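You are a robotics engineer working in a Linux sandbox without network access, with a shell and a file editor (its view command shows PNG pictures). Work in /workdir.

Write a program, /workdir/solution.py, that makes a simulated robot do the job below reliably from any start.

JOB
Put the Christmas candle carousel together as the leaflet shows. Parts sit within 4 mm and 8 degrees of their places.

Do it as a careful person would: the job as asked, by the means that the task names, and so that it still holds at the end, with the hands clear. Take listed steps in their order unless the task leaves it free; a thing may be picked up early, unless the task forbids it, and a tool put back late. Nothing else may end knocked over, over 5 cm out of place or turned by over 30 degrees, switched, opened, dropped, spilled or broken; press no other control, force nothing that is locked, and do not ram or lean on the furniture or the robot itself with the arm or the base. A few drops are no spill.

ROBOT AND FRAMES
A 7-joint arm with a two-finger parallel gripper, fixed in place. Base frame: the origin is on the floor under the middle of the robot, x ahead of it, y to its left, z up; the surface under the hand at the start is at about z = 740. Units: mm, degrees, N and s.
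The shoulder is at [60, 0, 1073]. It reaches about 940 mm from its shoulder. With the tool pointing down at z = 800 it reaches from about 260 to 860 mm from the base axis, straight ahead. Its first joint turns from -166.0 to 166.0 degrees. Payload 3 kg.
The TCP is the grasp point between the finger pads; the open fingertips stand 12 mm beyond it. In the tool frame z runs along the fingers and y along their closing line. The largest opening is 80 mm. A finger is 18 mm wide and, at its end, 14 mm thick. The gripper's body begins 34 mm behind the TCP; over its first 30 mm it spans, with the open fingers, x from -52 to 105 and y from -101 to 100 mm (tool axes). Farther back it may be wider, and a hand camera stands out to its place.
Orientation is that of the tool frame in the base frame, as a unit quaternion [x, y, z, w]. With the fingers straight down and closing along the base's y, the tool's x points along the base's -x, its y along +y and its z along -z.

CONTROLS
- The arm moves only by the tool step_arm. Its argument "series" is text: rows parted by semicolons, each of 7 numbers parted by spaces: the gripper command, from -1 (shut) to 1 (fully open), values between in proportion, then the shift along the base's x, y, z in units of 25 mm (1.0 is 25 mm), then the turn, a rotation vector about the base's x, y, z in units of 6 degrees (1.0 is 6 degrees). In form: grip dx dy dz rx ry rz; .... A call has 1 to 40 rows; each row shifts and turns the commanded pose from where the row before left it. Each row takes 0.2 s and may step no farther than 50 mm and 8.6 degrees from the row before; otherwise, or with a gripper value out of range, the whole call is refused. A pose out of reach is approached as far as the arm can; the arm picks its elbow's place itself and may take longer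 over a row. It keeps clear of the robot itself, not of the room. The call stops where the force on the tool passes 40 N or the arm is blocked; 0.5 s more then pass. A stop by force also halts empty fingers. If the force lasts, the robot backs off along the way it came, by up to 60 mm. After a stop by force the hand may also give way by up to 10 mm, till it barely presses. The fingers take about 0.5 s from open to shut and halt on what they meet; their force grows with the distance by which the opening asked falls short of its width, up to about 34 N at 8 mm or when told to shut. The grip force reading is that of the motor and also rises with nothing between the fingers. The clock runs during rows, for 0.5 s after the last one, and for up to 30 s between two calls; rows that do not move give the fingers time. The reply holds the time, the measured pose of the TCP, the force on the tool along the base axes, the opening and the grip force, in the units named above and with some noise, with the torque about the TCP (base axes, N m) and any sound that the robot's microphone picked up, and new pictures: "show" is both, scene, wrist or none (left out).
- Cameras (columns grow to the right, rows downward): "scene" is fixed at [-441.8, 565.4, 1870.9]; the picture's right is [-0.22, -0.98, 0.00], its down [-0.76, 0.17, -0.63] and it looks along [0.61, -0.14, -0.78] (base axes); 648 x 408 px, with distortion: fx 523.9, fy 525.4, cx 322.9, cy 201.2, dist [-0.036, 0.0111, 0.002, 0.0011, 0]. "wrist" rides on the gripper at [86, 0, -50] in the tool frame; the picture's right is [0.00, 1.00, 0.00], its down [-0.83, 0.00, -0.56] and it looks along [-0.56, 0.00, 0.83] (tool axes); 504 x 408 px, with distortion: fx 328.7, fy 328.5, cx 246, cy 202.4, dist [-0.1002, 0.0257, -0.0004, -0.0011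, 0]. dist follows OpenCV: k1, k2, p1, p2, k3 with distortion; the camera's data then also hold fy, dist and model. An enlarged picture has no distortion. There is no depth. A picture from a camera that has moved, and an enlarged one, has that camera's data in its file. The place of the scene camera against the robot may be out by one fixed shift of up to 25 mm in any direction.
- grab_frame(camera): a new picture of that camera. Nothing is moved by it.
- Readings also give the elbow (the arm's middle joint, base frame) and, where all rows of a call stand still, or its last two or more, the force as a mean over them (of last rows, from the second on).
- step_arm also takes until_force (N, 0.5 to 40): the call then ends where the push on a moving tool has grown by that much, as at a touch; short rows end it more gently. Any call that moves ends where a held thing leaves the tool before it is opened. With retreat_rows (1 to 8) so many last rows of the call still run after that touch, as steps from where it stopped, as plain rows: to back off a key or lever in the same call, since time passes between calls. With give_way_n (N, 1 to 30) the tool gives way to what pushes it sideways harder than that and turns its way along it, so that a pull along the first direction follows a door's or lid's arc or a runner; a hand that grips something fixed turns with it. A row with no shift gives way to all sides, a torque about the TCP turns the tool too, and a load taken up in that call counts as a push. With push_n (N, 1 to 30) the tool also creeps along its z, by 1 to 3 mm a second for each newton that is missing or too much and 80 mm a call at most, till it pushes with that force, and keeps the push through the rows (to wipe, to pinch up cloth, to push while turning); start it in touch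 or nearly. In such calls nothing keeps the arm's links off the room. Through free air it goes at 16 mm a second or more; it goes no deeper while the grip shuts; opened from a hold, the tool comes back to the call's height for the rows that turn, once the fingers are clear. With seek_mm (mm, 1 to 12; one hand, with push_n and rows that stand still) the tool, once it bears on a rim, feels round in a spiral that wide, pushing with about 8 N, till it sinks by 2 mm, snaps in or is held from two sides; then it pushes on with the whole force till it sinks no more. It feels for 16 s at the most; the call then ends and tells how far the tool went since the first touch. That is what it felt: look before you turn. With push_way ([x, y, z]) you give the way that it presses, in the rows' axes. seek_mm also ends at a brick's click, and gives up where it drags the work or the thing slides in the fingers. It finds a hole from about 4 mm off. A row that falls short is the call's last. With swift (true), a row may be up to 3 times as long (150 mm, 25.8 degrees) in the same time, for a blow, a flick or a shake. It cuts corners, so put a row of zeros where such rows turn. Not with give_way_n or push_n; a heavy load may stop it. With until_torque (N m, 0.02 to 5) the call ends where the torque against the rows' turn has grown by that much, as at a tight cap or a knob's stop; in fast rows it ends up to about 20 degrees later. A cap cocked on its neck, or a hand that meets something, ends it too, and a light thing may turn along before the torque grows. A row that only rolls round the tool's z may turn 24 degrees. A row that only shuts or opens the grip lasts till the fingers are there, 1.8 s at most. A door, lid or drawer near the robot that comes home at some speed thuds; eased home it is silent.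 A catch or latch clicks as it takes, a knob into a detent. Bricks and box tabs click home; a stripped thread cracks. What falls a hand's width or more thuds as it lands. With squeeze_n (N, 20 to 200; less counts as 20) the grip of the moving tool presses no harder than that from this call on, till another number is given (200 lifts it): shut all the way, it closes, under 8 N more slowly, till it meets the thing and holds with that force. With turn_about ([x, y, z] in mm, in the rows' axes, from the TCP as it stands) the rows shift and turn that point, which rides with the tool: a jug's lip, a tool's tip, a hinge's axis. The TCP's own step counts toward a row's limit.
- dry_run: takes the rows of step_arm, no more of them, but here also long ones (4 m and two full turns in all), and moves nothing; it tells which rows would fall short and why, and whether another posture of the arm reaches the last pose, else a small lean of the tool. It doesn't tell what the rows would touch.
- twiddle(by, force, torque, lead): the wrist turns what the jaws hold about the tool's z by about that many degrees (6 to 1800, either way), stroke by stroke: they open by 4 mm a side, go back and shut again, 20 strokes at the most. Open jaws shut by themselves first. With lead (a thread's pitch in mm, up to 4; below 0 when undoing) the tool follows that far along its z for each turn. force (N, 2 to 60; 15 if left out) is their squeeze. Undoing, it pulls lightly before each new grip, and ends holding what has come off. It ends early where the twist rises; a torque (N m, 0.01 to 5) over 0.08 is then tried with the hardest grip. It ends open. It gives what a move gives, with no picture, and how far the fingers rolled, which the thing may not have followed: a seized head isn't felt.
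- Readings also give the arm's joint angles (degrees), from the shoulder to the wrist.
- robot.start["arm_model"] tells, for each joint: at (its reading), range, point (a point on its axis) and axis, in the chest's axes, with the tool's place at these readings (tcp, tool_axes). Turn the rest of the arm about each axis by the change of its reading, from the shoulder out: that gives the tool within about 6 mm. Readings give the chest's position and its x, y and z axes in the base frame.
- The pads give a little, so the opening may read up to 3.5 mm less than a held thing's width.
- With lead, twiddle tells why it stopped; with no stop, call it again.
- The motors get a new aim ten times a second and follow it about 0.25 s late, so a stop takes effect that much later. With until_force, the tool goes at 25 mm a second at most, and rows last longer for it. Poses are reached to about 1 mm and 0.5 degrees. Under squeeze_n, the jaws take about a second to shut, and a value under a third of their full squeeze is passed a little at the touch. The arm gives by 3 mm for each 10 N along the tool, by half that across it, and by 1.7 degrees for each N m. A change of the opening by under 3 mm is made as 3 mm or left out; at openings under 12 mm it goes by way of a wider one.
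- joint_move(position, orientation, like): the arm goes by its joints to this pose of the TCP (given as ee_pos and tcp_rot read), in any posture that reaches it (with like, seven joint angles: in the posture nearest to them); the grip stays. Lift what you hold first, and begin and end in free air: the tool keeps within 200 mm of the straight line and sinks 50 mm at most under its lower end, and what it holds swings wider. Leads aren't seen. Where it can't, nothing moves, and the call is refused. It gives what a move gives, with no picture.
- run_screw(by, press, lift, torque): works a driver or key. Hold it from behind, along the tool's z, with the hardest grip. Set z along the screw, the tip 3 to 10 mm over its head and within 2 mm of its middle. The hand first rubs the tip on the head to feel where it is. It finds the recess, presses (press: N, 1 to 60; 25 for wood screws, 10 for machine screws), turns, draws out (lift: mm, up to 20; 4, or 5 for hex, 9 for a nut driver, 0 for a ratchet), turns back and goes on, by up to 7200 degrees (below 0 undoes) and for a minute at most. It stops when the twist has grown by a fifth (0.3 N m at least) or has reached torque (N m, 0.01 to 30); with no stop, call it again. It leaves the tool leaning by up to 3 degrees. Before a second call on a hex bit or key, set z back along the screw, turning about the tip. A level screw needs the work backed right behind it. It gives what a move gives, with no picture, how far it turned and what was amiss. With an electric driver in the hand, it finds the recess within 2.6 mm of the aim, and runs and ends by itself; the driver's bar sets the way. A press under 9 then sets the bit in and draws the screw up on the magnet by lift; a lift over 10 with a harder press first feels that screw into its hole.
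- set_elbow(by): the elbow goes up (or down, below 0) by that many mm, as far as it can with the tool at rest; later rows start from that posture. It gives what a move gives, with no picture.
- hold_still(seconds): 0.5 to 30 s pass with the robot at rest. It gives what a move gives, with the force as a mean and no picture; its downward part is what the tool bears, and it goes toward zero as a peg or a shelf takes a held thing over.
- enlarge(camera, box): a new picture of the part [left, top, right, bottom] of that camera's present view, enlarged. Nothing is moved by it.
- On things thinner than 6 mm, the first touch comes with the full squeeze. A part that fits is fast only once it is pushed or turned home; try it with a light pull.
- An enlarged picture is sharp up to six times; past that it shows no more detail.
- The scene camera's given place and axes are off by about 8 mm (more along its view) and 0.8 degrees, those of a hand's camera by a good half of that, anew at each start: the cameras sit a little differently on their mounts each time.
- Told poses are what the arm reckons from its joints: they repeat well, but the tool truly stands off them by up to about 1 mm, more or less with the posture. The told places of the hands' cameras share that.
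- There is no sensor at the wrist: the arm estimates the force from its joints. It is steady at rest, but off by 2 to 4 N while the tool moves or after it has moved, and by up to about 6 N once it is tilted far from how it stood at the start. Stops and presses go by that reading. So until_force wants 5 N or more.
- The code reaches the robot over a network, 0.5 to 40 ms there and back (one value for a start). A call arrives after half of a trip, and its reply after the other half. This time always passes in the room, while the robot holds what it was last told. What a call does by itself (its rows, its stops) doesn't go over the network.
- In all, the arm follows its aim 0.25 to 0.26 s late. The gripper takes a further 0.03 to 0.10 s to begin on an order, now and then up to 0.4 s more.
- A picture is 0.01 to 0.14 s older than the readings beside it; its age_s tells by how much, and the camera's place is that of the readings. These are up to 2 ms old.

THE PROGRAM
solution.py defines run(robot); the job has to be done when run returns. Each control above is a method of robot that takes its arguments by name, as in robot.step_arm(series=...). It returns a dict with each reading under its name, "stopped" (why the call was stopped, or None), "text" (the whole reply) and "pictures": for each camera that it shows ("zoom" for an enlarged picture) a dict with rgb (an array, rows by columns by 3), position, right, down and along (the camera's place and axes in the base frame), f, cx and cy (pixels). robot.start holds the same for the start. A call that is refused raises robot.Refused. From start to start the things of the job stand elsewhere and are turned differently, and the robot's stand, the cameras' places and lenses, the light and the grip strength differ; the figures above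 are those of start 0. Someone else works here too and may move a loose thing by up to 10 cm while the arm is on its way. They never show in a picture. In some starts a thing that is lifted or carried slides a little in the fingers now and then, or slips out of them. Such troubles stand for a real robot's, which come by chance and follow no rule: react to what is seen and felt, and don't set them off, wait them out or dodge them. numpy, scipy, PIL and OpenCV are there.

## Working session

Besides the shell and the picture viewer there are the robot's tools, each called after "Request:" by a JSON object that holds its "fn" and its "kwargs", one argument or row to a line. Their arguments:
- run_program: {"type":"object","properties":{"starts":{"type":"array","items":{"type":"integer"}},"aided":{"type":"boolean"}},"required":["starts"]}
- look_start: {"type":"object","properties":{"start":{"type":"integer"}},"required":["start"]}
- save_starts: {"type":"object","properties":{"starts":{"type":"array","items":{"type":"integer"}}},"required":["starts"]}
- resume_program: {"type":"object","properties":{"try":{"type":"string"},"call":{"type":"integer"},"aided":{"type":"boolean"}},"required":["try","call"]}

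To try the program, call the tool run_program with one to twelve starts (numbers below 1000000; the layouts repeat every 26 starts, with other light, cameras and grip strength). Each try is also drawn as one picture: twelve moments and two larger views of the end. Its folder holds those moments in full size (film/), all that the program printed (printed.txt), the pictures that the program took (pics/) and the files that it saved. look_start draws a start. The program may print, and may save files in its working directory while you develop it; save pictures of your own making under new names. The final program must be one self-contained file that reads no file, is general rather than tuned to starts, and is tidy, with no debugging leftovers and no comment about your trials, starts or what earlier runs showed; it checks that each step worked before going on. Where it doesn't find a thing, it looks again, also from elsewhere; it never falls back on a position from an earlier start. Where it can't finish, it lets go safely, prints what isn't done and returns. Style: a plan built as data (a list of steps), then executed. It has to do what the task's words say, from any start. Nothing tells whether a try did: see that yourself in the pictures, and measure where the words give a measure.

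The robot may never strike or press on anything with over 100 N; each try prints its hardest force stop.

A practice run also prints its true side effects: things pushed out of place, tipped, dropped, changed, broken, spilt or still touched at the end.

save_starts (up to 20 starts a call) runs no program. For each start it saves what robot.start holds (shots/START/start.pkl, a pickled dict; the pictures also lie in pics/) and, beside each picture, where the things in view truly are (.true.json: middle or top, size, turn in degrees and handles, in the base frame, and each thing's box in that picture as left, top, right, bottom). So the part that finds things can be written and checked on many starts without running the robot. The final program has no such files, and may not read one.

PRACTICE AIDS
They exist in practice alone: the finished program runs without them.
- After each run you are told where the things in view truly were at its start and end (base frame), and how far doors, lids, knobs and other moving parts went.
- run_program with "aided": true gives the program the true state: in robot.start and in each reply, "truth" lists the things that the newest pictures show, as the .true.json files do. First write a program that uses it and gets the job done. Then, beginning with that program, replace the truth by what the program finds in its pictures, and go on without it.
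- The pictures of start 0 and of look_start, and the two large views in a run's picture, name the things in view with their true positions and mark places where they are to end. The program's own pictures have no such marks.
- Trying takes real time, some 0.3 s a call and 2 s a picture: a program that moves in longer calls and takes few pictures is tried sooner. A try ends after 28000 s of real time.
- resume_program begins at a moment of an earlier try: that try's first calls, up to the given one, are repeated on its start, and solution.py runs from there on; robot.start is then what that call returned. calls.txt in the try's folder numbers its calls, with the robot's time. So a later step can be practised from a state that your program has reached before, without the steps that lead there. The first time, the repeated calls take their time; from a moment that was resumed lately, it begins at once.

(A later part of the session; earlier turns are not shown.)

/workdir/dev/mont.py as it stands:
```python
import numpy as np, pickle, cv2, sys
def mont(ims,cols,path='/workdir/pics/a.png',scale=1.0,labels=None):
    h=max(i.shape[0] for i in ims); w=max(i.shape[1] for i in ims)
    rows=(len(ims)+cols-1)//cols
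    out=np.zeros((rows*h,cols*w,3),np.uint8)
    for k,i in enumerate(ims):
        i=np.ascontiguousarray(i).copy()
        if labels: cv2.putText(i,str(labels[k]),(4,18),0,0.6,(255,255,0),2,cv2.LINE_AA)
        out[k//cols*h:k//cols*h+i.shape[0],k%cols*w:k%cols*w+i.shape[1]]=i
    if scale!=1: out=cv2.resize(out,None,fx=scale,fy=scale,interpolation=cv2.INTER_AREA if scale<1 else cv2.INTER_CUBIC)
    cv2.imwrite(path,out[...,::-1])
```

Request:
{"fn": "run_program", "kwargs": {
  "starts": [65,66,67,68,69,70,71,72,73,74,75,76],
  "aided": true
}}

```text
start 65: the program ran to its end; ended at 1209 s after 829 calls; force stops 0; side effects: none; picture: runs/026_start65/film.png
truly, at the start (base frame, mm): carousel base middle [430.0, 386.0, 768.0], turned -46.0 degrees; carousel turntable middle [337.0, 581.0, 813.0], turned -73.0 degrees; wooden tree middle [230.0, 681.0, 769.0], turned 68.0 degrees; wooden tree middle [311.0, 753.0, 769.0], turned -123.0 degrees; wooden snowman middle [474.0, 1.0, 764.0], turned -129.0 degrees; carousel post middle [130.0, 562.0, 811.0], turned -47.0 degrees; carousel candle middle [205.0, 481.0, 781.0], turned -47.0 degrees; carousel post middle [167.0, 522.0, 811.0], turned -47.0 degrees; carousel candle middle [243.0, 440.0, 781.0], turned -47.0 degrees; carousel bridge middle [139.0, 405.0, 746.0], turned 113.0 degrees; fan hub middle [526.0, 56.0, 762.0], turned -180.0 degrees; fan vane middle [264.0, 276.0, 751.0], turned -20.0 degrees; fan vane middle [585.0, 233.0, 764.0], turned 45.0 degrees; fan vane middle [472.0, 137.0, 752.0], turned 57.0 degrees; fan vane middle [835.0, 27.0, 752.0], turned 2.0 degrees; fan vane middle [824.0, 164.0, 751.0], turned 56.0 degrees
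truly, at the end (base frame, mm): carousel base middle [425.0, 391.0, 768.0], turned -50.0 degrees; carousel turntable middle [425.0, 391.0, 837.0], turned -108.0 degrees; wooden tree middle [436.0, 423.0, 801.0], turned 34.0 degrees; wooden tree middle [391.0, 383.0, 801.0], turned -143.0 degrees; wooden snowman middle [448.0, 365.0, 796.0], turned -147.0 degrees; carousel post middle [377.0, 448.0, 813.0], turned -50.0 degrees; carousel candle middle [484.0, 441.0, 799.0], turned 43.0 degrees; carousel post middle [473.0, 334.0, 813.0], turned -36.0 degrees; carousel candle middle [365.0, 341.0, 799.0], turned -56.0 degrees; carousel bridge middle [424.0, 391.0, 857.0], turned 130.0 degrees; fan hub middle [425.0, 391.0, 907.0], turned -104.0 degrees; fan vane middle [481.0, 407.0, 904.0], turned 16.0 degrees; fan vane middle [439.0, 448.0, 904.0], turned 76.0 degrees; fan vane middle [382.0, 432.0, 904.0], turned 136.0 degrees; fan vane middle [368.0, 374.0, 904.0], turned -164.0 degrees; fan vane middle [467.0, 350.0, 904.0], turned -44.0 degrees
 829 END cpu 207.06 wall 2490.63 | ['The carousel is put together.'] | drops: ['candle', 'vane', 'vane', 'vane'] | troubles 5

start 66: the program ran to its end; ended at 1869 s after 1159 calls; force stops 0; side effects: none; picture: runs/026_start66/film.png
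truly, at the start (base frame, mm): carousel base middle [413.0, 469.0, 768.0], turned -128.0 degrees; carousel turntable middle [360.0, 697.0, 813.0], turned 29.0 degrees; wooden tree middle [54.0, 571.0, 769.0], turned -47.0 degrees; wooden tree middle [253.0, 736.0, 769.0], turned -44.0 degrees; wooden snowman middle [508.0, 242.0, 764.0], turned -141.0 degrees; carousel post middle [80.0, 689.0, 811.0], turned -46.0 degrees; carousel candle middle [157.0, 610.0, 781.0], turned -46.0 degrees; carousel post middle [118.0, 650.0, 811.0], turned -46.0 degrees; carousel candle middle [196.0, 570.0, 781.0], turned -46.0 degrees; carousel bridge middle [183.0, 460.0, 746.0], turned 148.0 degrees; fan hub middle [439.0, 147.0, 762.0], turned 67.0 degrees; fan vane middle [694.0, 408.0, 752.0], turned -141.0 degrees; fan vane middle [793.0, 89.0, 752.0], turned -53.0 degrees; fan vane middle [506.0, 614.0, 752.0], turned 120.0 degrees; fan vane middle [645.0, 479.0, 751.0], turned -37.0 degrees; fan vane middle [755.0, 344.0, 752.0], turned -98.0 degrees
truly, at the end (base frame, mm): carousel base middle [413.0, 468.0, 768.0], turned -128.0 degrees; carousel turntable middle [413.0, 469.0, 837.0], turned 52.0 degrees; wooden tree middle [400.0, 501.0, 801.0], turned -41.0 degrees; wooden tree middle [392.0, 442.0, 801.0], turned 128.0 degrees; wooden snowman middle [447.0, 464.0, 796.0], turned -151.0 degrees; carousel post middle [367.0, 410.0, 813.0], turned -83.0 degrees; carousel candle middle [474.0, 420.0, 799.0], turned -21.0 degrees; carousel post middle [458.0, 527.0, 813.0], turned -52.0 degrees; carousel candle middle [351.0, 516.0, 799.0], turned -22.0 degrees; carousel bridge middle [413.0, 469.0, 857.0], turned 52.0 degrees; fan hub middle [412.0, 469.0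, 908.0], turned 113.0 degrees; fan vane middle [471.0, 461.0, 905.0], turned -7.0 degrees; fan vane middle [377.0, 421.0, 903.0], turned -127.0 degrees; fan vane middle [448.0, 513.0, 888.0], turned 46.0 degrees; fan vane middle [354.0, 476.0, 905.0], turned 173.0 degrees; fan vane middle [435.0, 414.0, 904.0], turned -67.0 degrees
1159 END cpu 387.16 wall 3149.39 | ['Not done: vane'] | drops: ['candle'] | troubles 50

start 67: the program ran to its end; ended at 1103 s after 762 calls; force stops 0; side effects: none; picture: runs/026_start67/film.png
truly, at the start (base frame, mm): carousel base middle [430.0, 396.0, 768.0], turned -45.0 degrees; carousel turntable middle [352.0, 614.0, 813.0], turned 88.0 degrees; wooden tree middle [219.0, 803.0, 769.0], turned -26.0 degrees; wooden tree middle [234.0, 694.0, 769.0], turned 31.0 degrees; wooden snowman middle [468.0, 223.0, 764.0], turned 154.0 degrees; carousel post middle [144.0, 636.0, 811.0], turned -48.0 degrees; carousel candle middle [218.0, 553.0, 781.0], turned -48.0 degrees; carousel post middle [181.0, 595.0, 811.0], turned -48.0 degrees; carousel candle middle [255.0, 512.0, 781.0], turned -48.0 degrees; carousel bridge middle [96.0, 485.0, 746.0], turned -34.0 degrees; fan hub middle [573.0, 10.0, 762.0], turned -135.0 degrees; fan vane middle [665.0, 306.0, 751.0], turned 37.0 degrees; fan vane middle [849.0, 300.0, 752.0], turned -48.0 degrees; fan vane middle [540.0, 517.0, 752.0], turned 129.0 degrees; fan vane middle [519.0, 117.0, 752.0], turned -57.0 degrees; fan vane middle [833.0, 124.0, 752.0], turned 90.0 degrees
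truly, at the end (base frame, mm): carousel base middle [430.0, 396.0, 768.0], turned -45.0 degrees; carousel turntable middle [430.0, 396.0, 837.0], turned 14.0 degrees; wooden tree middle [398.0, 387.0, 801.0], turned -88.0 degrees; wooden tree middle [439.0, 428.0, 801.0], turned -12.0 degrees; wooden snowman middle [454.0, 371.0, 796.0], turned 48.0 degrees; carousel post middle [377.0, 448.0, 813.0], turned -45.0 degrees; carousel candle middle [485.0, 451.0, 799.0], turned 48.0 degrees; carousel post middle [482.0, 344.0, 813.0], turned -120.0 degrees; carousel candle middle [375.0, 340.0, 799.0], turned -87.0 degrees; carousel bridge middle [430.0, 397.0, 857.0], turned 135.0 degrees; fan hub middle [430.0, 396.0, 907.0], turned -112.0 degrees; fan vane middle [467.0, 350.0, 904.0], turned -52.0 degrees; fan vane middle [452.0, 451.0, 904.0], turned 68.0 degrees; fan vane middle [408.0, 342.0, 904.0], turned -112.0 degrees; fan vane middle [489.0, 405.0, 904.0], turned 8.0 degrees; fan vane middle [372.0, 388.0, 904.0], turned -172.0 degrees
 762 END cpu 223.79 wall 2065.70 | ['The carousel is put together.'] | drops: ['tree', 'candle', 'hub', 'vane', 'vane', 'vane'] | troubles 5

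start 68: the program ran to its end; ended at 2126 s after 852 calls; force stops 0; side effects: none; picture: runs/026_start68/film.png
truly, at the start (base frame, mm): carousel base middle [476.0, 396.0, 768.0], turned -46.0 degrees; carousel turntable middle [386.0, 688.0, 813.0], turned -133.0 degrees; wooden tree middle [504.0, 567.0, 769.0], turned 164.0 degrees; wooden tree middle [249.0, 767.0, 769.0], turned 129.0 degrees; wooden snowman middle [671.0, 415.0, 764.0], turned 23.0 degrees; carousel post middle [192.0, 655.0, 811.0], turned -28.0 degrees; carousel candle middle [290.0, 602.0, 781.0], turned -28.0 degrees; carousel post middle [240.0, 629.0, 811.0], turned -28.0 degrees; carousel candle middle [338.0, 576.0, 781.0], turned -28.0 degrees; carousel bridge middle [294.0, 358.0, 746.0], turned 131.0 degrees; fan hub middle [515.0, 188.0, 762.0], turned -148.0 degrees; fan vane middle [767.0, 354.0, 751.0], turned -158.0 degrees; fan vane middle [775.0, 33.0, 751.0], turned 131.0 degrees; fan vane middle [589.0, 28.0, 752.0], turned -55.0 degrees; fan vane middle [837.0, 220.0, 751.0], turned -84.0 degrees; fan vane middle [655.0, 125.0, 752.0], turned -19.0 degrees
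truly, at the end (base frame, mm): carousel base middle [476.0, 396.0, 768.0], turned -46.0 degrees; carousel turntable middle [476.0, 396.0, 837.0], turned -105.0 degrees; wooden tree middle [581.0, 598.0, 751.0], turned 78.0 degrees; wooden tree middle [485.0, 429.0, 801.0], turned -171.0 degrees; wooden snowman middle [501.0, 372.0, 796.0], turned -23.0 degrees; carousel post middle [192.0, 655.0, 811.0], turned -28.0 degrees; carousel candle middle [290.0, 602.0, 781.0], turned -28.0 degrees; carousel post middle [240.0, 629.0, 811.0], turned -28.0 degrees; carousel candle middle [338.0, 576.0, 781.0], turned -28.0 degrees; carousel bridge middle [294.0, 358.0, 746.0], turned 131.0 degrees; fan hub middle [515.0, 188.0, 762.0], turned -148.0 degrees; fan vane middle [175.0, 530.0, 751.0], turned -120.0 degrees; fan vane middle [775.0, 33.0, 751.0], turned 131.0 degrees; fan vane middle [589.0, 28.0, 752.0], turned -55.0 degrees; fan vane middle [752.0, -49.0, 752.0], turned -30.0 degrees; fan vane middle [655.0, 125.0, 752.0], turned -19.0 degrees
 852 END cpu 1525.99 wall 4449.11 | ['Not done: tree, candle, post, bridge, hub, vane'] | drops: ['turntable', 'turntable', 'tree'] | troubles 41

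start 69: the program ran to its end; ended at 1276 s after 847 calls; force stops 0; side effects: none; picture: runs/026_start69/film.png
truly, at the start (base frame, mm): carousel base middle [405.0, 275.0, 768.0], turned -142.0 degrees; carousel turntable middle [239.0, 750.0, 813.0], turned 162.0 degrees; wooden tree middle [324.0, 625.0, 769.0], turned -145.0 degrees; wooden tree middle [167.0, 628.0, 769.0], turned -173.0 degrees; wooden snowman middle [780.0, 167.0, 764.0], turned -124.0 degrees; carousel post middle [207.0, 548.0, 811.0], turned -50.0 degrees; carousel candle middle [279.0, 463.0, 781.0], turned -50.0 degrees; carousel post middle [243.0, 506.0, 811.0], turned -50.0 degrees; carousel candle middle [314.0, 421.0, 781.0], turned -50.0 degrees; carousel bridge middle [195.0, 391.0, 746.0], turned -34.0 degrees; fan hub middle [692.0, -25.0, 762.0], turned 84.0 degrees; fan vane middle [762.0, 276.0, 752.0], turned 58.0 degrees; fan vane middle [628.0, 386.0, 751.0], turned 72.0 degrees; fan vane middle [650.0, 258.0, 751.0], turned -61.0 degrees; fan vane middle [587.0, 77.0, 752.0], turned 95.0 degrees; fan vane middle [471.0, 125.0, 752.0], turned -142.0 degrees
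truly, at the end (base frame, mm): carousel base middle [405.0, 275.0, 768.0], turned -142.0 degrees; carousel turntable middle [405.0, 275.0, 837.0], turned 159.0 degrees; wooden tree middle [378.0, 255.0, 801.0], turned 58.0 degrees; wooden tree middle [400.0, 309.0, 801.0], turned 165.0 degrees; wooden snowman middle [437.0, 263.0, 796.0], turned -131.0 degrees; carousel post middle [346.0, 229.0, 813.0], turned -82.0 degrees; carousel candle middle [356.0, 336.0, 799.0], turned 54.0 degrees; carousel post middle [463.0, 322.0, 813.0], turned -55.0 degrees; carousel candle middle [453.0, 215.0, 799.0], turned -33.0 degrees; carousel bridge middle [404.0, 275.0, 857.0], turned -142.0 degrees; fan hub middle [405.0, 275.0, 907.0], turned 101.0 degrees; fan vane middle [450.0, 314.0, 904.0], turned 40.0 degrees; fan vane middle [460.0, 256.0, 905.0], turned -19.0 degrees; fan vane middle [349.0, 295.0, 904.0], turned 161.0 degrees; fan vane middle [416.0, 217.0, 904.0], turned -79.0 degrees; fan vane middle [360.0, 237.0, 904.0], turned -140.0 degrees
 847 END cpu 372.61 wall 2572.64 | ['The carousel is put together.'] | drops: ['tree', 'tree', 'candle', 'vane', 'vane'] | troubles 9

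start 70: the program ran to its end; ended at 1399 s after 906 calls; force stops 0; side effects: none; picture: runs/026_start70/film.png
truly, at the start (base frame, mm): carousel base middle [486.0, 329.0, 768.0], turned -40.0 degrees; carousel turntable middle [369.0, 596.0, 813.0], turned 146.0 degrees; wooden tree middle [265.0, 623.0, 769.0], turned -154.0 degrees; wooden tree middle [327.0, 715.0, 769.0], turned 16.0 degrees; wooden snowman middle [697.0, 323.0, 764.0], turned 116.0 degrees; carousel post middle [198.0, 533.0, 811.0], turned -36.0 degrees; carousel candle middle [288.0, 468.0, 781.0], turned -36.0 degrees; carousel post middle [242.0, 501.0, 811.0], turned -36.0 degrees; carousel candle middle [332.0, 435.0, 781.0], turned -36.0 degrees; carousel bridge middle [181.0, 443.0, 746.0], turned -52.0 degrees; fan hub middle [322.0, 266.0, 762.0], turned -131.0 degrees; fan vane middle [533.0, 46.0, 752.0], turned 96.0 degrees; fan vane middle [690.0, 41.0, 752.0], turned 133.0 degrees; fan vane middle [429.0, 147.0, 752.0], turned 157.0 degrees; fan vane middle [651.0, -72.0, 751.0], turned -64.0 degrees; fan vane middle [852.0, 6.0, 752.0], turned 58.0 degrees
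truly, at the end (base frame, mm): carousel base middle [486.0, 328.0, 768.0], turned -40.0 degrees; carousel turntable middle [486.0, 329.0, 837.0], turned 109.0 degrees; wooden tree middle [508.0, 354.0, 801.0], turned 134.0 degrees; wooden tree middle [453.0, 335.0, 801.0], turned 30.0 degrees; wooden snowman middle [497.0, 297.0, 796.0], turned -17.0 degrees; carousel post middle [542.0, 280.0, 813.0], turned -117.0 degrees; carousel candle middle [536.0, 388.0, 799.0], turned -5.0 degrees; carousel post middle [429.0, 376.0, 813.0], turned -101.0 degrees; carousel candle middle [435.0, 269.0, 799.0], turned -84.0 degrees; carousel bridge middle [485.0, 328.0, 857.0], turned 139.0 degrees; fan hub middle [486.0, 328.0, 907.0], turned -159.0 degrees; fan vane middle [495.0, 386.0, 904.0], turned 81.0 degrees; fan vane middle [431.0, 308.0, 904.0], turned -159.0 degrees; fan vane middle [476.0, 270.0, 904.0], turned -99.0 degrees; fan vane middle [541.0, 349.0, 904.0], turned 21.0 degrees; fan vane middle [531.0, 291.0, 904.0], turned -39.0 degrees
 906 END cpu 344.09 wall 3169.48 | ['The carousel is put together.'] | drops: ['tree', 'candle', 'hub', 'hub', 'vane'] | troubles 7

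start 71: the program ran to its end; ended at 1378 s after 960 calls; force stops 1, the hardest at 40 N; side effects: none; picture: runs/026_start71/film.png
truly, at the start (base frame, mm): carousel base middle [419.0, 483.0, 768.0], turned -42.0 degrees; carousel turntable middle [190.0, 813.0, 813.0], turned -131.0 degrees; wooden tree middle [293.0, 653.0, 769.0], turned -109.0 degrees; wooden tree middle [342.0, 716.0, 769.0], turned -8.0 degrees; wooden snowman middle [456.0, 188.0, 764.0], turned 159.0 degrees; carousel post middle [114.0, 665.0, 811.0], turned -43.0 degrees; carousel candle middle [195.0, 590.0, 781.0], turned -43.0 degrees; carousel post middle [154.0, 628.0, 811.0], turned -43.0 degrees; carousel candle middle [236.0, 553.0, 781.0], turned -43.0 degrees; carousel bridge middle [99.0, 559.0, 746.0], turned 134.0 degrees; fan hub middle [240.0, 415.0, 762.0], turned 179.0 degrees; fan vane middle [554.0, 384.0, 764.0], turned 45.0 degrees; fan vane middle [731.0, 274.0, 751.0], turned 130.0 degrees; fan vane middle [736.0, 432.0, 751.0], turned -56.0 degrees; fan vane middle [571.0, 162.0, 751.0], turned -22.0 degrees; fan vane middle [390.0, 262.0, 751.0], turned 157.0 degrees
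truly, at the end (base frame, mm): carousel base middle [419.0, 483.0, 768.0], turned -42.0 degrees; carousel turntable middle [419.0, 483.0, 837.0], turned -101.0 degrees; wooden tree middle [426.0, 516.0, 801.0], turned -136.0 degrees; wooden tree middle [387.0, 472.0, 801.0], turned 25.0 degrees; wooden snowman middle [444.0, 460.0, 796.0], turned 117.0 degrees; carousel post middle [473.0, 433.0, 813.0], turned -122.0 degrees; carousel candle middle [471.0, 540.0, 799.0], turned 50.0 degrees; carousel post middle [364.0, 533.0, 813.0], turned -27.0 degrees; carousel candle middle [366.0, 425.0, 799.0], turned -72.0 degrees; carousel bridge middle [419.0, 483.0, 857.0], turned 138.0 degrees; fan hub middle [418.0, 483.0, 907.0], turned 137.0 degrees; fan vane middle [405.0, 426.0, 904.0], turned -103.0 degrees; fan vane middle [461.0, 442.0, 904.0], turned -43.0 degrees; fan vane middle [362.0, 466.0, 904.0], turned -163.0 degrees; fan vane middle [475.0, 499.0, 904.0], turned 17.0 degrees; fan vane middle [375.0, 523.0, 904.0], turned 137.0 degrees
 960 END cpu 324.30 wall 2595.81 | ['The carousel is put together.'] | drops: ['vane', 'vane', 'turntable', 'post', 'bridge', 'vane'] | troubles 14

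start 72: the program ran to its end; ended at 1062 s after 799 calls; force stops 0; side effects: none; picture: runs/026_start72/film.png
truly, at the start (base frame, mm): carousel base middle [420.0, 430.0, 768.0], turned -62.0 degrees; carousel turntable middle [380.0, 690.0, 813.0], turned 150.0 degrees; wooden tree middle [284.0, 731.0, 769.0], turned -163.0 degrees; wooden tree middle [119.0, 739.0, 769.0], turned 17.0 degrees; wooden snowman middle [655.0, 381.0, 764.0], turned -9.0 degrees; carousel post middle [161.0, 668.0, 811.0], turned -27.0 degrees; carousel candle middle [260.0, 618.0, 781.0], turned -27.0 degrees; carousel post middle [210.0, 643.0, 811.0], turned -27.0 degrees; carousel candle middle [309.0, 592.0, 781.0], turned -27.0 degrees; carousel bridge middle [242.0, 367.0, 746.0], turned 134.0 degrees; fan hub middle [501.0, 200.0, 762.0], turned -146.0 degrees; fan vane middle [560.0, 319.0, 764.0], turned 43.0 degrees; fan vane middle [547.0, 79.0, 752.0], turned -76.0 degrees; fan vane middle [631.0, 243.0, 764.0], turned 43.0 degrees; fan vane middle [738.0, 213.0, 752.0], turned 28.0 degrees; fan vane middle [726.0, 8.0, 752.0], turned -60.0 degrees
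truly, at the end (base frame, mm): carousel base middle [419.0, 430.0, 768.0], turned -62.0 degrees; carousel turntable middle [419.0, 430.0, 837.0], turned 116.0 degrees; wooden tree middle [385.0, 433.0, 801.0], turned -26.0 degrees; wooden tree middle [439.0, 458.0, 801.0], turned 13.0 degrees; wooden snowman middle [434.0, 399.0, 796.0], turned -66.0 degrees; carousel post middle [385.0, 495.0, 813.0], turned -48.0 degrees; carousel candle middle [488.0, 466.0, 799.0], turned 31.0 degrees; carousel post middle [454.0, 364.0, 813.0], turned -37.0 degrees; carousel candle middle [350.0, 393.0, 799.0], turned -61.0 degrees; carousel bridge middle [420.0, 430.0, 857.0], turned 118.0 degrees; fan hub middle [419.0, 430.0, 907.0], turned -119.0 degrees; fan vane middle [390.0, 378.0, 904.0], turned -119.0 degrees; fan vane middle [449.0, 379.0, 904.0], turned -59.0 degrees; fan vane middle [448.0, 481.0, 904.0], turned 61.0 degrees; fan vane middle [389.0, 480.0, 905.0], turned 121.0 degrees; fan vane middle [478.0, 430.0, 904.0], turned 1.0 degrees
 799 END cpu 189.66 wall 2014.64 | ['The carousel is put together.'] | drops: ['snowman', 'snowman', 'candle', 'post', 'vane', 'vane'] | troubles 6

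start 73: the program ran to its end; ended at 1034 s after 753 calls; force stops 0; side effects: none; picture: runs/026_start73/film.png
truly, at the start (base frame, mm): carousel base middle [417.0, 417.0, 768.0], turned -45.0 degrees; carousel turntable middle [374.0, 645.0, 813.0], turned -50.0 degrees; wooden tree middle [272.0, 719.0, 769.0], turned 157.0 degrees; wooden tree middle [-2.0, 670.0, 769.0], turned 102.0 degrees; wooden snowman middle [500.0, 82.0, 764.0], turned 81.0 degrees; carousel post middle [110.0, 668.0, 811.0], turned -40.0 degrees; carousel candle middle [194.0, 596.0, 781.0], turned -40.0 degrees; carousel post middle [152.0, 632.0, 811.0], turned -40.0 degrees; carousel candle middle [236.0, 560.0, 781.0], turned -40.0 degrees; carousel bridge middle [118.0, 505.0, 746.0], turned -69.0 degrees; fan hub middle [369.0, 238.0, 762.0], turned 111.0 degrees; fan vane middle [608.0, 310.0, 752.0], turned 35.0 degrees; fan vane middle [823.0, 113.0, 751.0], turned -68.0 degrees; fan vane middle [777.0, 296.0, 752.0], turned -26.0 degrees; fan vane middle [645.0, 425.0, 752.0], turned 93.0 degrees; fan vane middle [533.0, 194.0, 752.0], turned 114.0 degrees
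truly, at the end (base frame, mm): carousel base middle [417.0, 417.0, 768.0], turned -45.0 degrees; carousel turntable middle [417.0, 417.0, 837.0], turned -103.0 degrees; wooden tree middle [425.0, 450.0, 801.0], turned 128.0 degrees; wooden tree middle [385.0, 408.0, 801.0], turned 148.0 degrees; wooden snowman middle [442.0, 394.0, 796.0], turned 52.0 degrees; carousel post middle [469.0, 365.0, 813.0], turned -123.0 degrees; carousel candle middle [472.0, 472.0, 799.0], turned 48.0 degrees; carousel post middle [365.0, 469.0, 813.0], turned -30.0 degrees; carousel candle middle [362.0, 362.0, 799.0], turned -74.0 degrees; carousel bridge middle [417.0, 417.0, 857.0], turned -45.0 degrees; fan hub middle [417.0, 417.0, 907.0], turned 132.0 degrees; fan vane middle [377.0, 460.0, 904.0], turned 132.0 degrees; fan vane middle [360.0, 404.0, 904.0], turned -168.0 degrees; fan vane middle [457.0, 374.0, 904.0], turned -48.0 degrees; fan vane middle [475.0, 430.0, 904.0], turned 12.0 degrees; fan vane middle [435.0, 473.0, 904.0], turned 72.0 degrees
 753 END cpu 221.54 wall 1939.41 | ['The carousel is put together.'] | drops: ['tree', 'hub', 'vane'] | troubles 3

start 74: the program ran to its end; ended at 926 s after 684 calls; force stops 0; side effects: none; picture: runs/026_start74/film.png
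truly, at the start (base frame, mm): carousel base middle [413.0, 504.0, 768.0], turned -40.0 degrees; carousel turntable middle [267.0, 811.0, 813.0], turned 14.0 degrees; wooden tree middle [196.0, 519.0, 769.0], turned 168.0 degrees; wooden tree middle [15.0, 735.0, 769.0], turned 69.0 degrees; wooden snowman middle [502.0, 224.0, 764.0], turned -4.0 degrees; carousel post middle [110.0, 745.0, 811.0], turned -38.0 degrees; carousel candle middle [198.0, 677.0, 781.0], turned -38.0 degrees; carousel post middle [154.0, 711.0, 811.0], turned -38.0 degrees; carousel candle middle [242.0, 644.0, 781.0], turned -38.0 degrees; carousel bridge middle [259.0, 402.0, 746.0], turned -34.0 degrees; fan hub middle [388.0, 289.0, 762.0], turned -6.0 degrees; fan vane middle [636.0, 513.0, 751.0], turned 141.0 degrees; fan vane middle [641.0, 92.0, 752.0], turned 34.0 degrees; fan vane middle [879.0, 295.0, 752.0], turned -19.0 degrees; fan vane middle [686.0, 368.0, 751.0], turned -74.0 degrees; fan vane middle [798.0, 350.0, 752.0], turned -139.0 degrees
truly, at the end (base frame, mm): carousel base middle [413.0, 504.0, 768.0], turned -40.0 degrees; carousel turntable middle [413.0, 504.0, 837.0], turned 20.0 degrees; wooden tree middle [420.0, 537.0, 801.0], turned 143.0 degrees; wooden tree middle [381.0, 492.0, 801.0], turned 118.0 degrees; wooden snowman middle [440.0, 482.0, 796.0], turned -44.0 degrees; carousel post middle [469.0, 457.0, 813.0], turned -116.0 degrees; carousel post middle [356.0, 552.0, 813.0], turned -26.0 degrees; carousel candle middle [363.0, 444.0, 799.0], turned -64.0 degrees; carousel bridge middle [412.0, 504.0, 857.0], turned -40.0 degrees; fan hub middle [413.0, 504.0, 907.0], turned 19.0 degrees; fan vane middle [358.0, 484.0, 904.0], turned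 -161.0 degrees; fan vane middle [425.0, 562.0, 904.0], turned 79.0 degrees; fan vane middle [369.0, 542.0, 904.0], turned 139.0 degrees; fan vane middle [458.0, 465.0, 904.0], turned -41.0 degrees; fan vane middle [469.0, 523.0, 904.0], turned 19.0 degrees; fan vane middle [402.0, 446.0, 904.0], turned -101.0 degrees
 684 END cpu 184.42 wall 1902.16 | ['The carousel is put together.'] | drops: ['tree', 'candle', 'candle', 'vane', 'vane'] | troubles 2

start 75: the program ran to its end; ended at 1088 s after 799 calls; force stops 0; side effects: none; picture: runs/026_start75/film.png
truly, at the start (base frame, mm): carousel base middle [488.0, 346.0, 768.0], turned -45.0 degrees; carousel turntable middle [389.0, 536.0, 813.0], turned 131.0 degrees; wooden tree middle [183.0, 721.0, 769.0], turned 20.0 degrees; wooden tree middle [277.0, 758.0, 769.0], turned -48.0 degrees; wooden snowman middle [272.0, 319.0, 764.0], turned 47.0 degrees; carousel post middle [179.0, 550.0, 811.0], turned -36.0 degrees; carousel candle middle [269.0, 484.0, 781.0], turned -36.0 degrees; carousel post middle [224.0, 517.0, 811.0], turned -36.0 degrees; carousel candle middle [313.0, 451.0, 781.0], turned -36.0 degrees; carousel bridge middle [139.0, 440.0, 746.0], turned 158.0 degrees; fan hub middle [712.0, 368.0, 762.0], turned 87.0 degrees; fan vane middle [591.0, 487.0, 752.0], turned 82.0 degrees; fan vane middle [768.0, -61.0, 752.0], turned -47.0 degrees; fan vane middle [454.0, 161.0, 752.0], turned -27.0 degrees; fan vane middle [742.0, 259.0, 751.0], turned -163.0 degrees; fan vane middle [836.0, 131.0, 752.0], turned 152.0 degrees
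truly, at the end (base frame, mm): carousel base middle [488.0, 346.0, 768.0], turned -45.0 degrees; carousel turntable middle [488.0, 347.0, 837.0], turned 137.0 degrees; wooden tree middle [495.0, 379.0, 801.0], turned -8.0 degrees; wooden tree middle [456.0, 336.0, 801.0], turned -46.0 degrees; wooden snowman middle [514.0, 324.0, 796.0], turned -26.0 degrees; carousel post middle [540.0, 294.0, 813.0], turned -120.0 degrees; carousel candle middle [543.0, 401.0, 799.0], turned -14.0 degrees; carousel post middle [436.0, 399.0, 813.0], turned -15.0 degrees; carousel candle middle [433.0, 291.0, 799.0], turned -74.0 degrees; carousel bridge middle [488.0, 347.0, 857.0], turned -45.0 degrees; fan hub middle [488.0, 347.0, 907.0], turned 75.0 degrees; fan vane middle [446.0, 389.0, 904.0], turned 135.0 degrees; fan vane middle [473.0, 290.0, 904.0], turned -105.0 degrees; fan vane middle [545.0, 362.0, 904.0], turned 15.0 degrees; fan vane middle [431.0, 332.0, 904.0], turned -165.0 degrees; fan vane middle [503.0, 404.0, 904.0], turned 75.0 degrees
 799 END cpu 229.33 wall 2136.06 | ['The carousel is put together.'] | drops: ['bridge', 'vane'] | troubles 3

start 76: the program ran to its end; ended at 1681 s after 541 calls; force stops 0; side effects: none; picture: runs/026_start76/film.png
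truly, at the start (base frame, mm): carousel base middle [684.0, 113.0, 768.0], turned -84.0 degrees; carousel turntable middle [726.0, 343.0, 813.0], turned 162.0 degrees; wooden tree middle [536.0, 212.0, 769.0], turned -97.0 degrees; wooden tree middle [635.0, 465.0, 769.0], turned -111.0 degrees; wooden snowman middle [447.0, -328.0, 764.0], turned 29.0 degrees; carousel post middle [540.0, 463.0, 811.0], turned -90.0 degrees; carousel candle middle [540.0, 352.0, 781.0], turned -90.0 degrees; carousel post middle [540.0, 408.0, 811.0], turned -90.0 degrees; carousel candle middle [540.0, 297.0, 781.0], turned -90.0 degrees; carousel bridge middle [440.0, 417.0, 746.0], turned -99.0 degrees; fan hub middle [467.0, -78.0, 762.0], turned -30.0 degrees; fan vane middle [504.0, 42.0, 752.0], turned -179.0 degrees; fan vane middle [638.0, -107.0, 752.0], turned -101.0 degrees; fan vane middle [459.0, -177.0, 751.0], turned -36.0 degrees; fan vane middle [779.0, -193.0, 752.0], turned -28.0 degrees; fan vane middle [694.0, -315.0, 752.0], turned -177.0 degrees
truly, at the end (base frame, mm): carousel base middle [678.0, 112.0, 768.0], turned -83.0 degrees; carousel turntable middle [679.0, 112.0, 837.0], turned 98.0 degrees; wooden tree middle [647.0, 125.0, 801.0], turned -15.0 degrees; wooden tree middle [706.0, 133.0, 801.0], turned -162.0 degrees; wooden snowman middle [683.0, 78.0, 796.0], turned 21.0 degrees; carousel post middle [540.0, 463.0, 811.0], turned -90.0 degrees; carousel candle middle [601.0, 103.0, 799.0], turned -20.0 degrees; carousel post middle [540.0, 408.0, 811.0], turned -90.0 degrees; carousel candle middle [627.0, 69.0, 776.0], turned -154.0 degrees; carousel bridge middle [440.0, 417.0, 746.0], turned -99.0 degrees; fan hub middle [467.0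, -78.0, 762.0], turned -30.0 degrees; fan vane middle [496.0, 53.0, 751.0], turned 176.0 degrees; fan vane middle [688.0, -110.0, 751.0], turned 178.0 degrees; fan vane middle [459.0, -177.0, 751.0], turned -36.0 degrees; fan vane middle [779.0, -193.0, 752.0], turned -28.0 degrees; vane holder middle [575.0, -200.0, 751.0], turned -90.0 degrees
 541 END cpu 2178.06 wall 4723.03 | ['Not done: candle, post, bridge, hub, vane'] | drops: ['candle', 'candle'] | troubles 29
```

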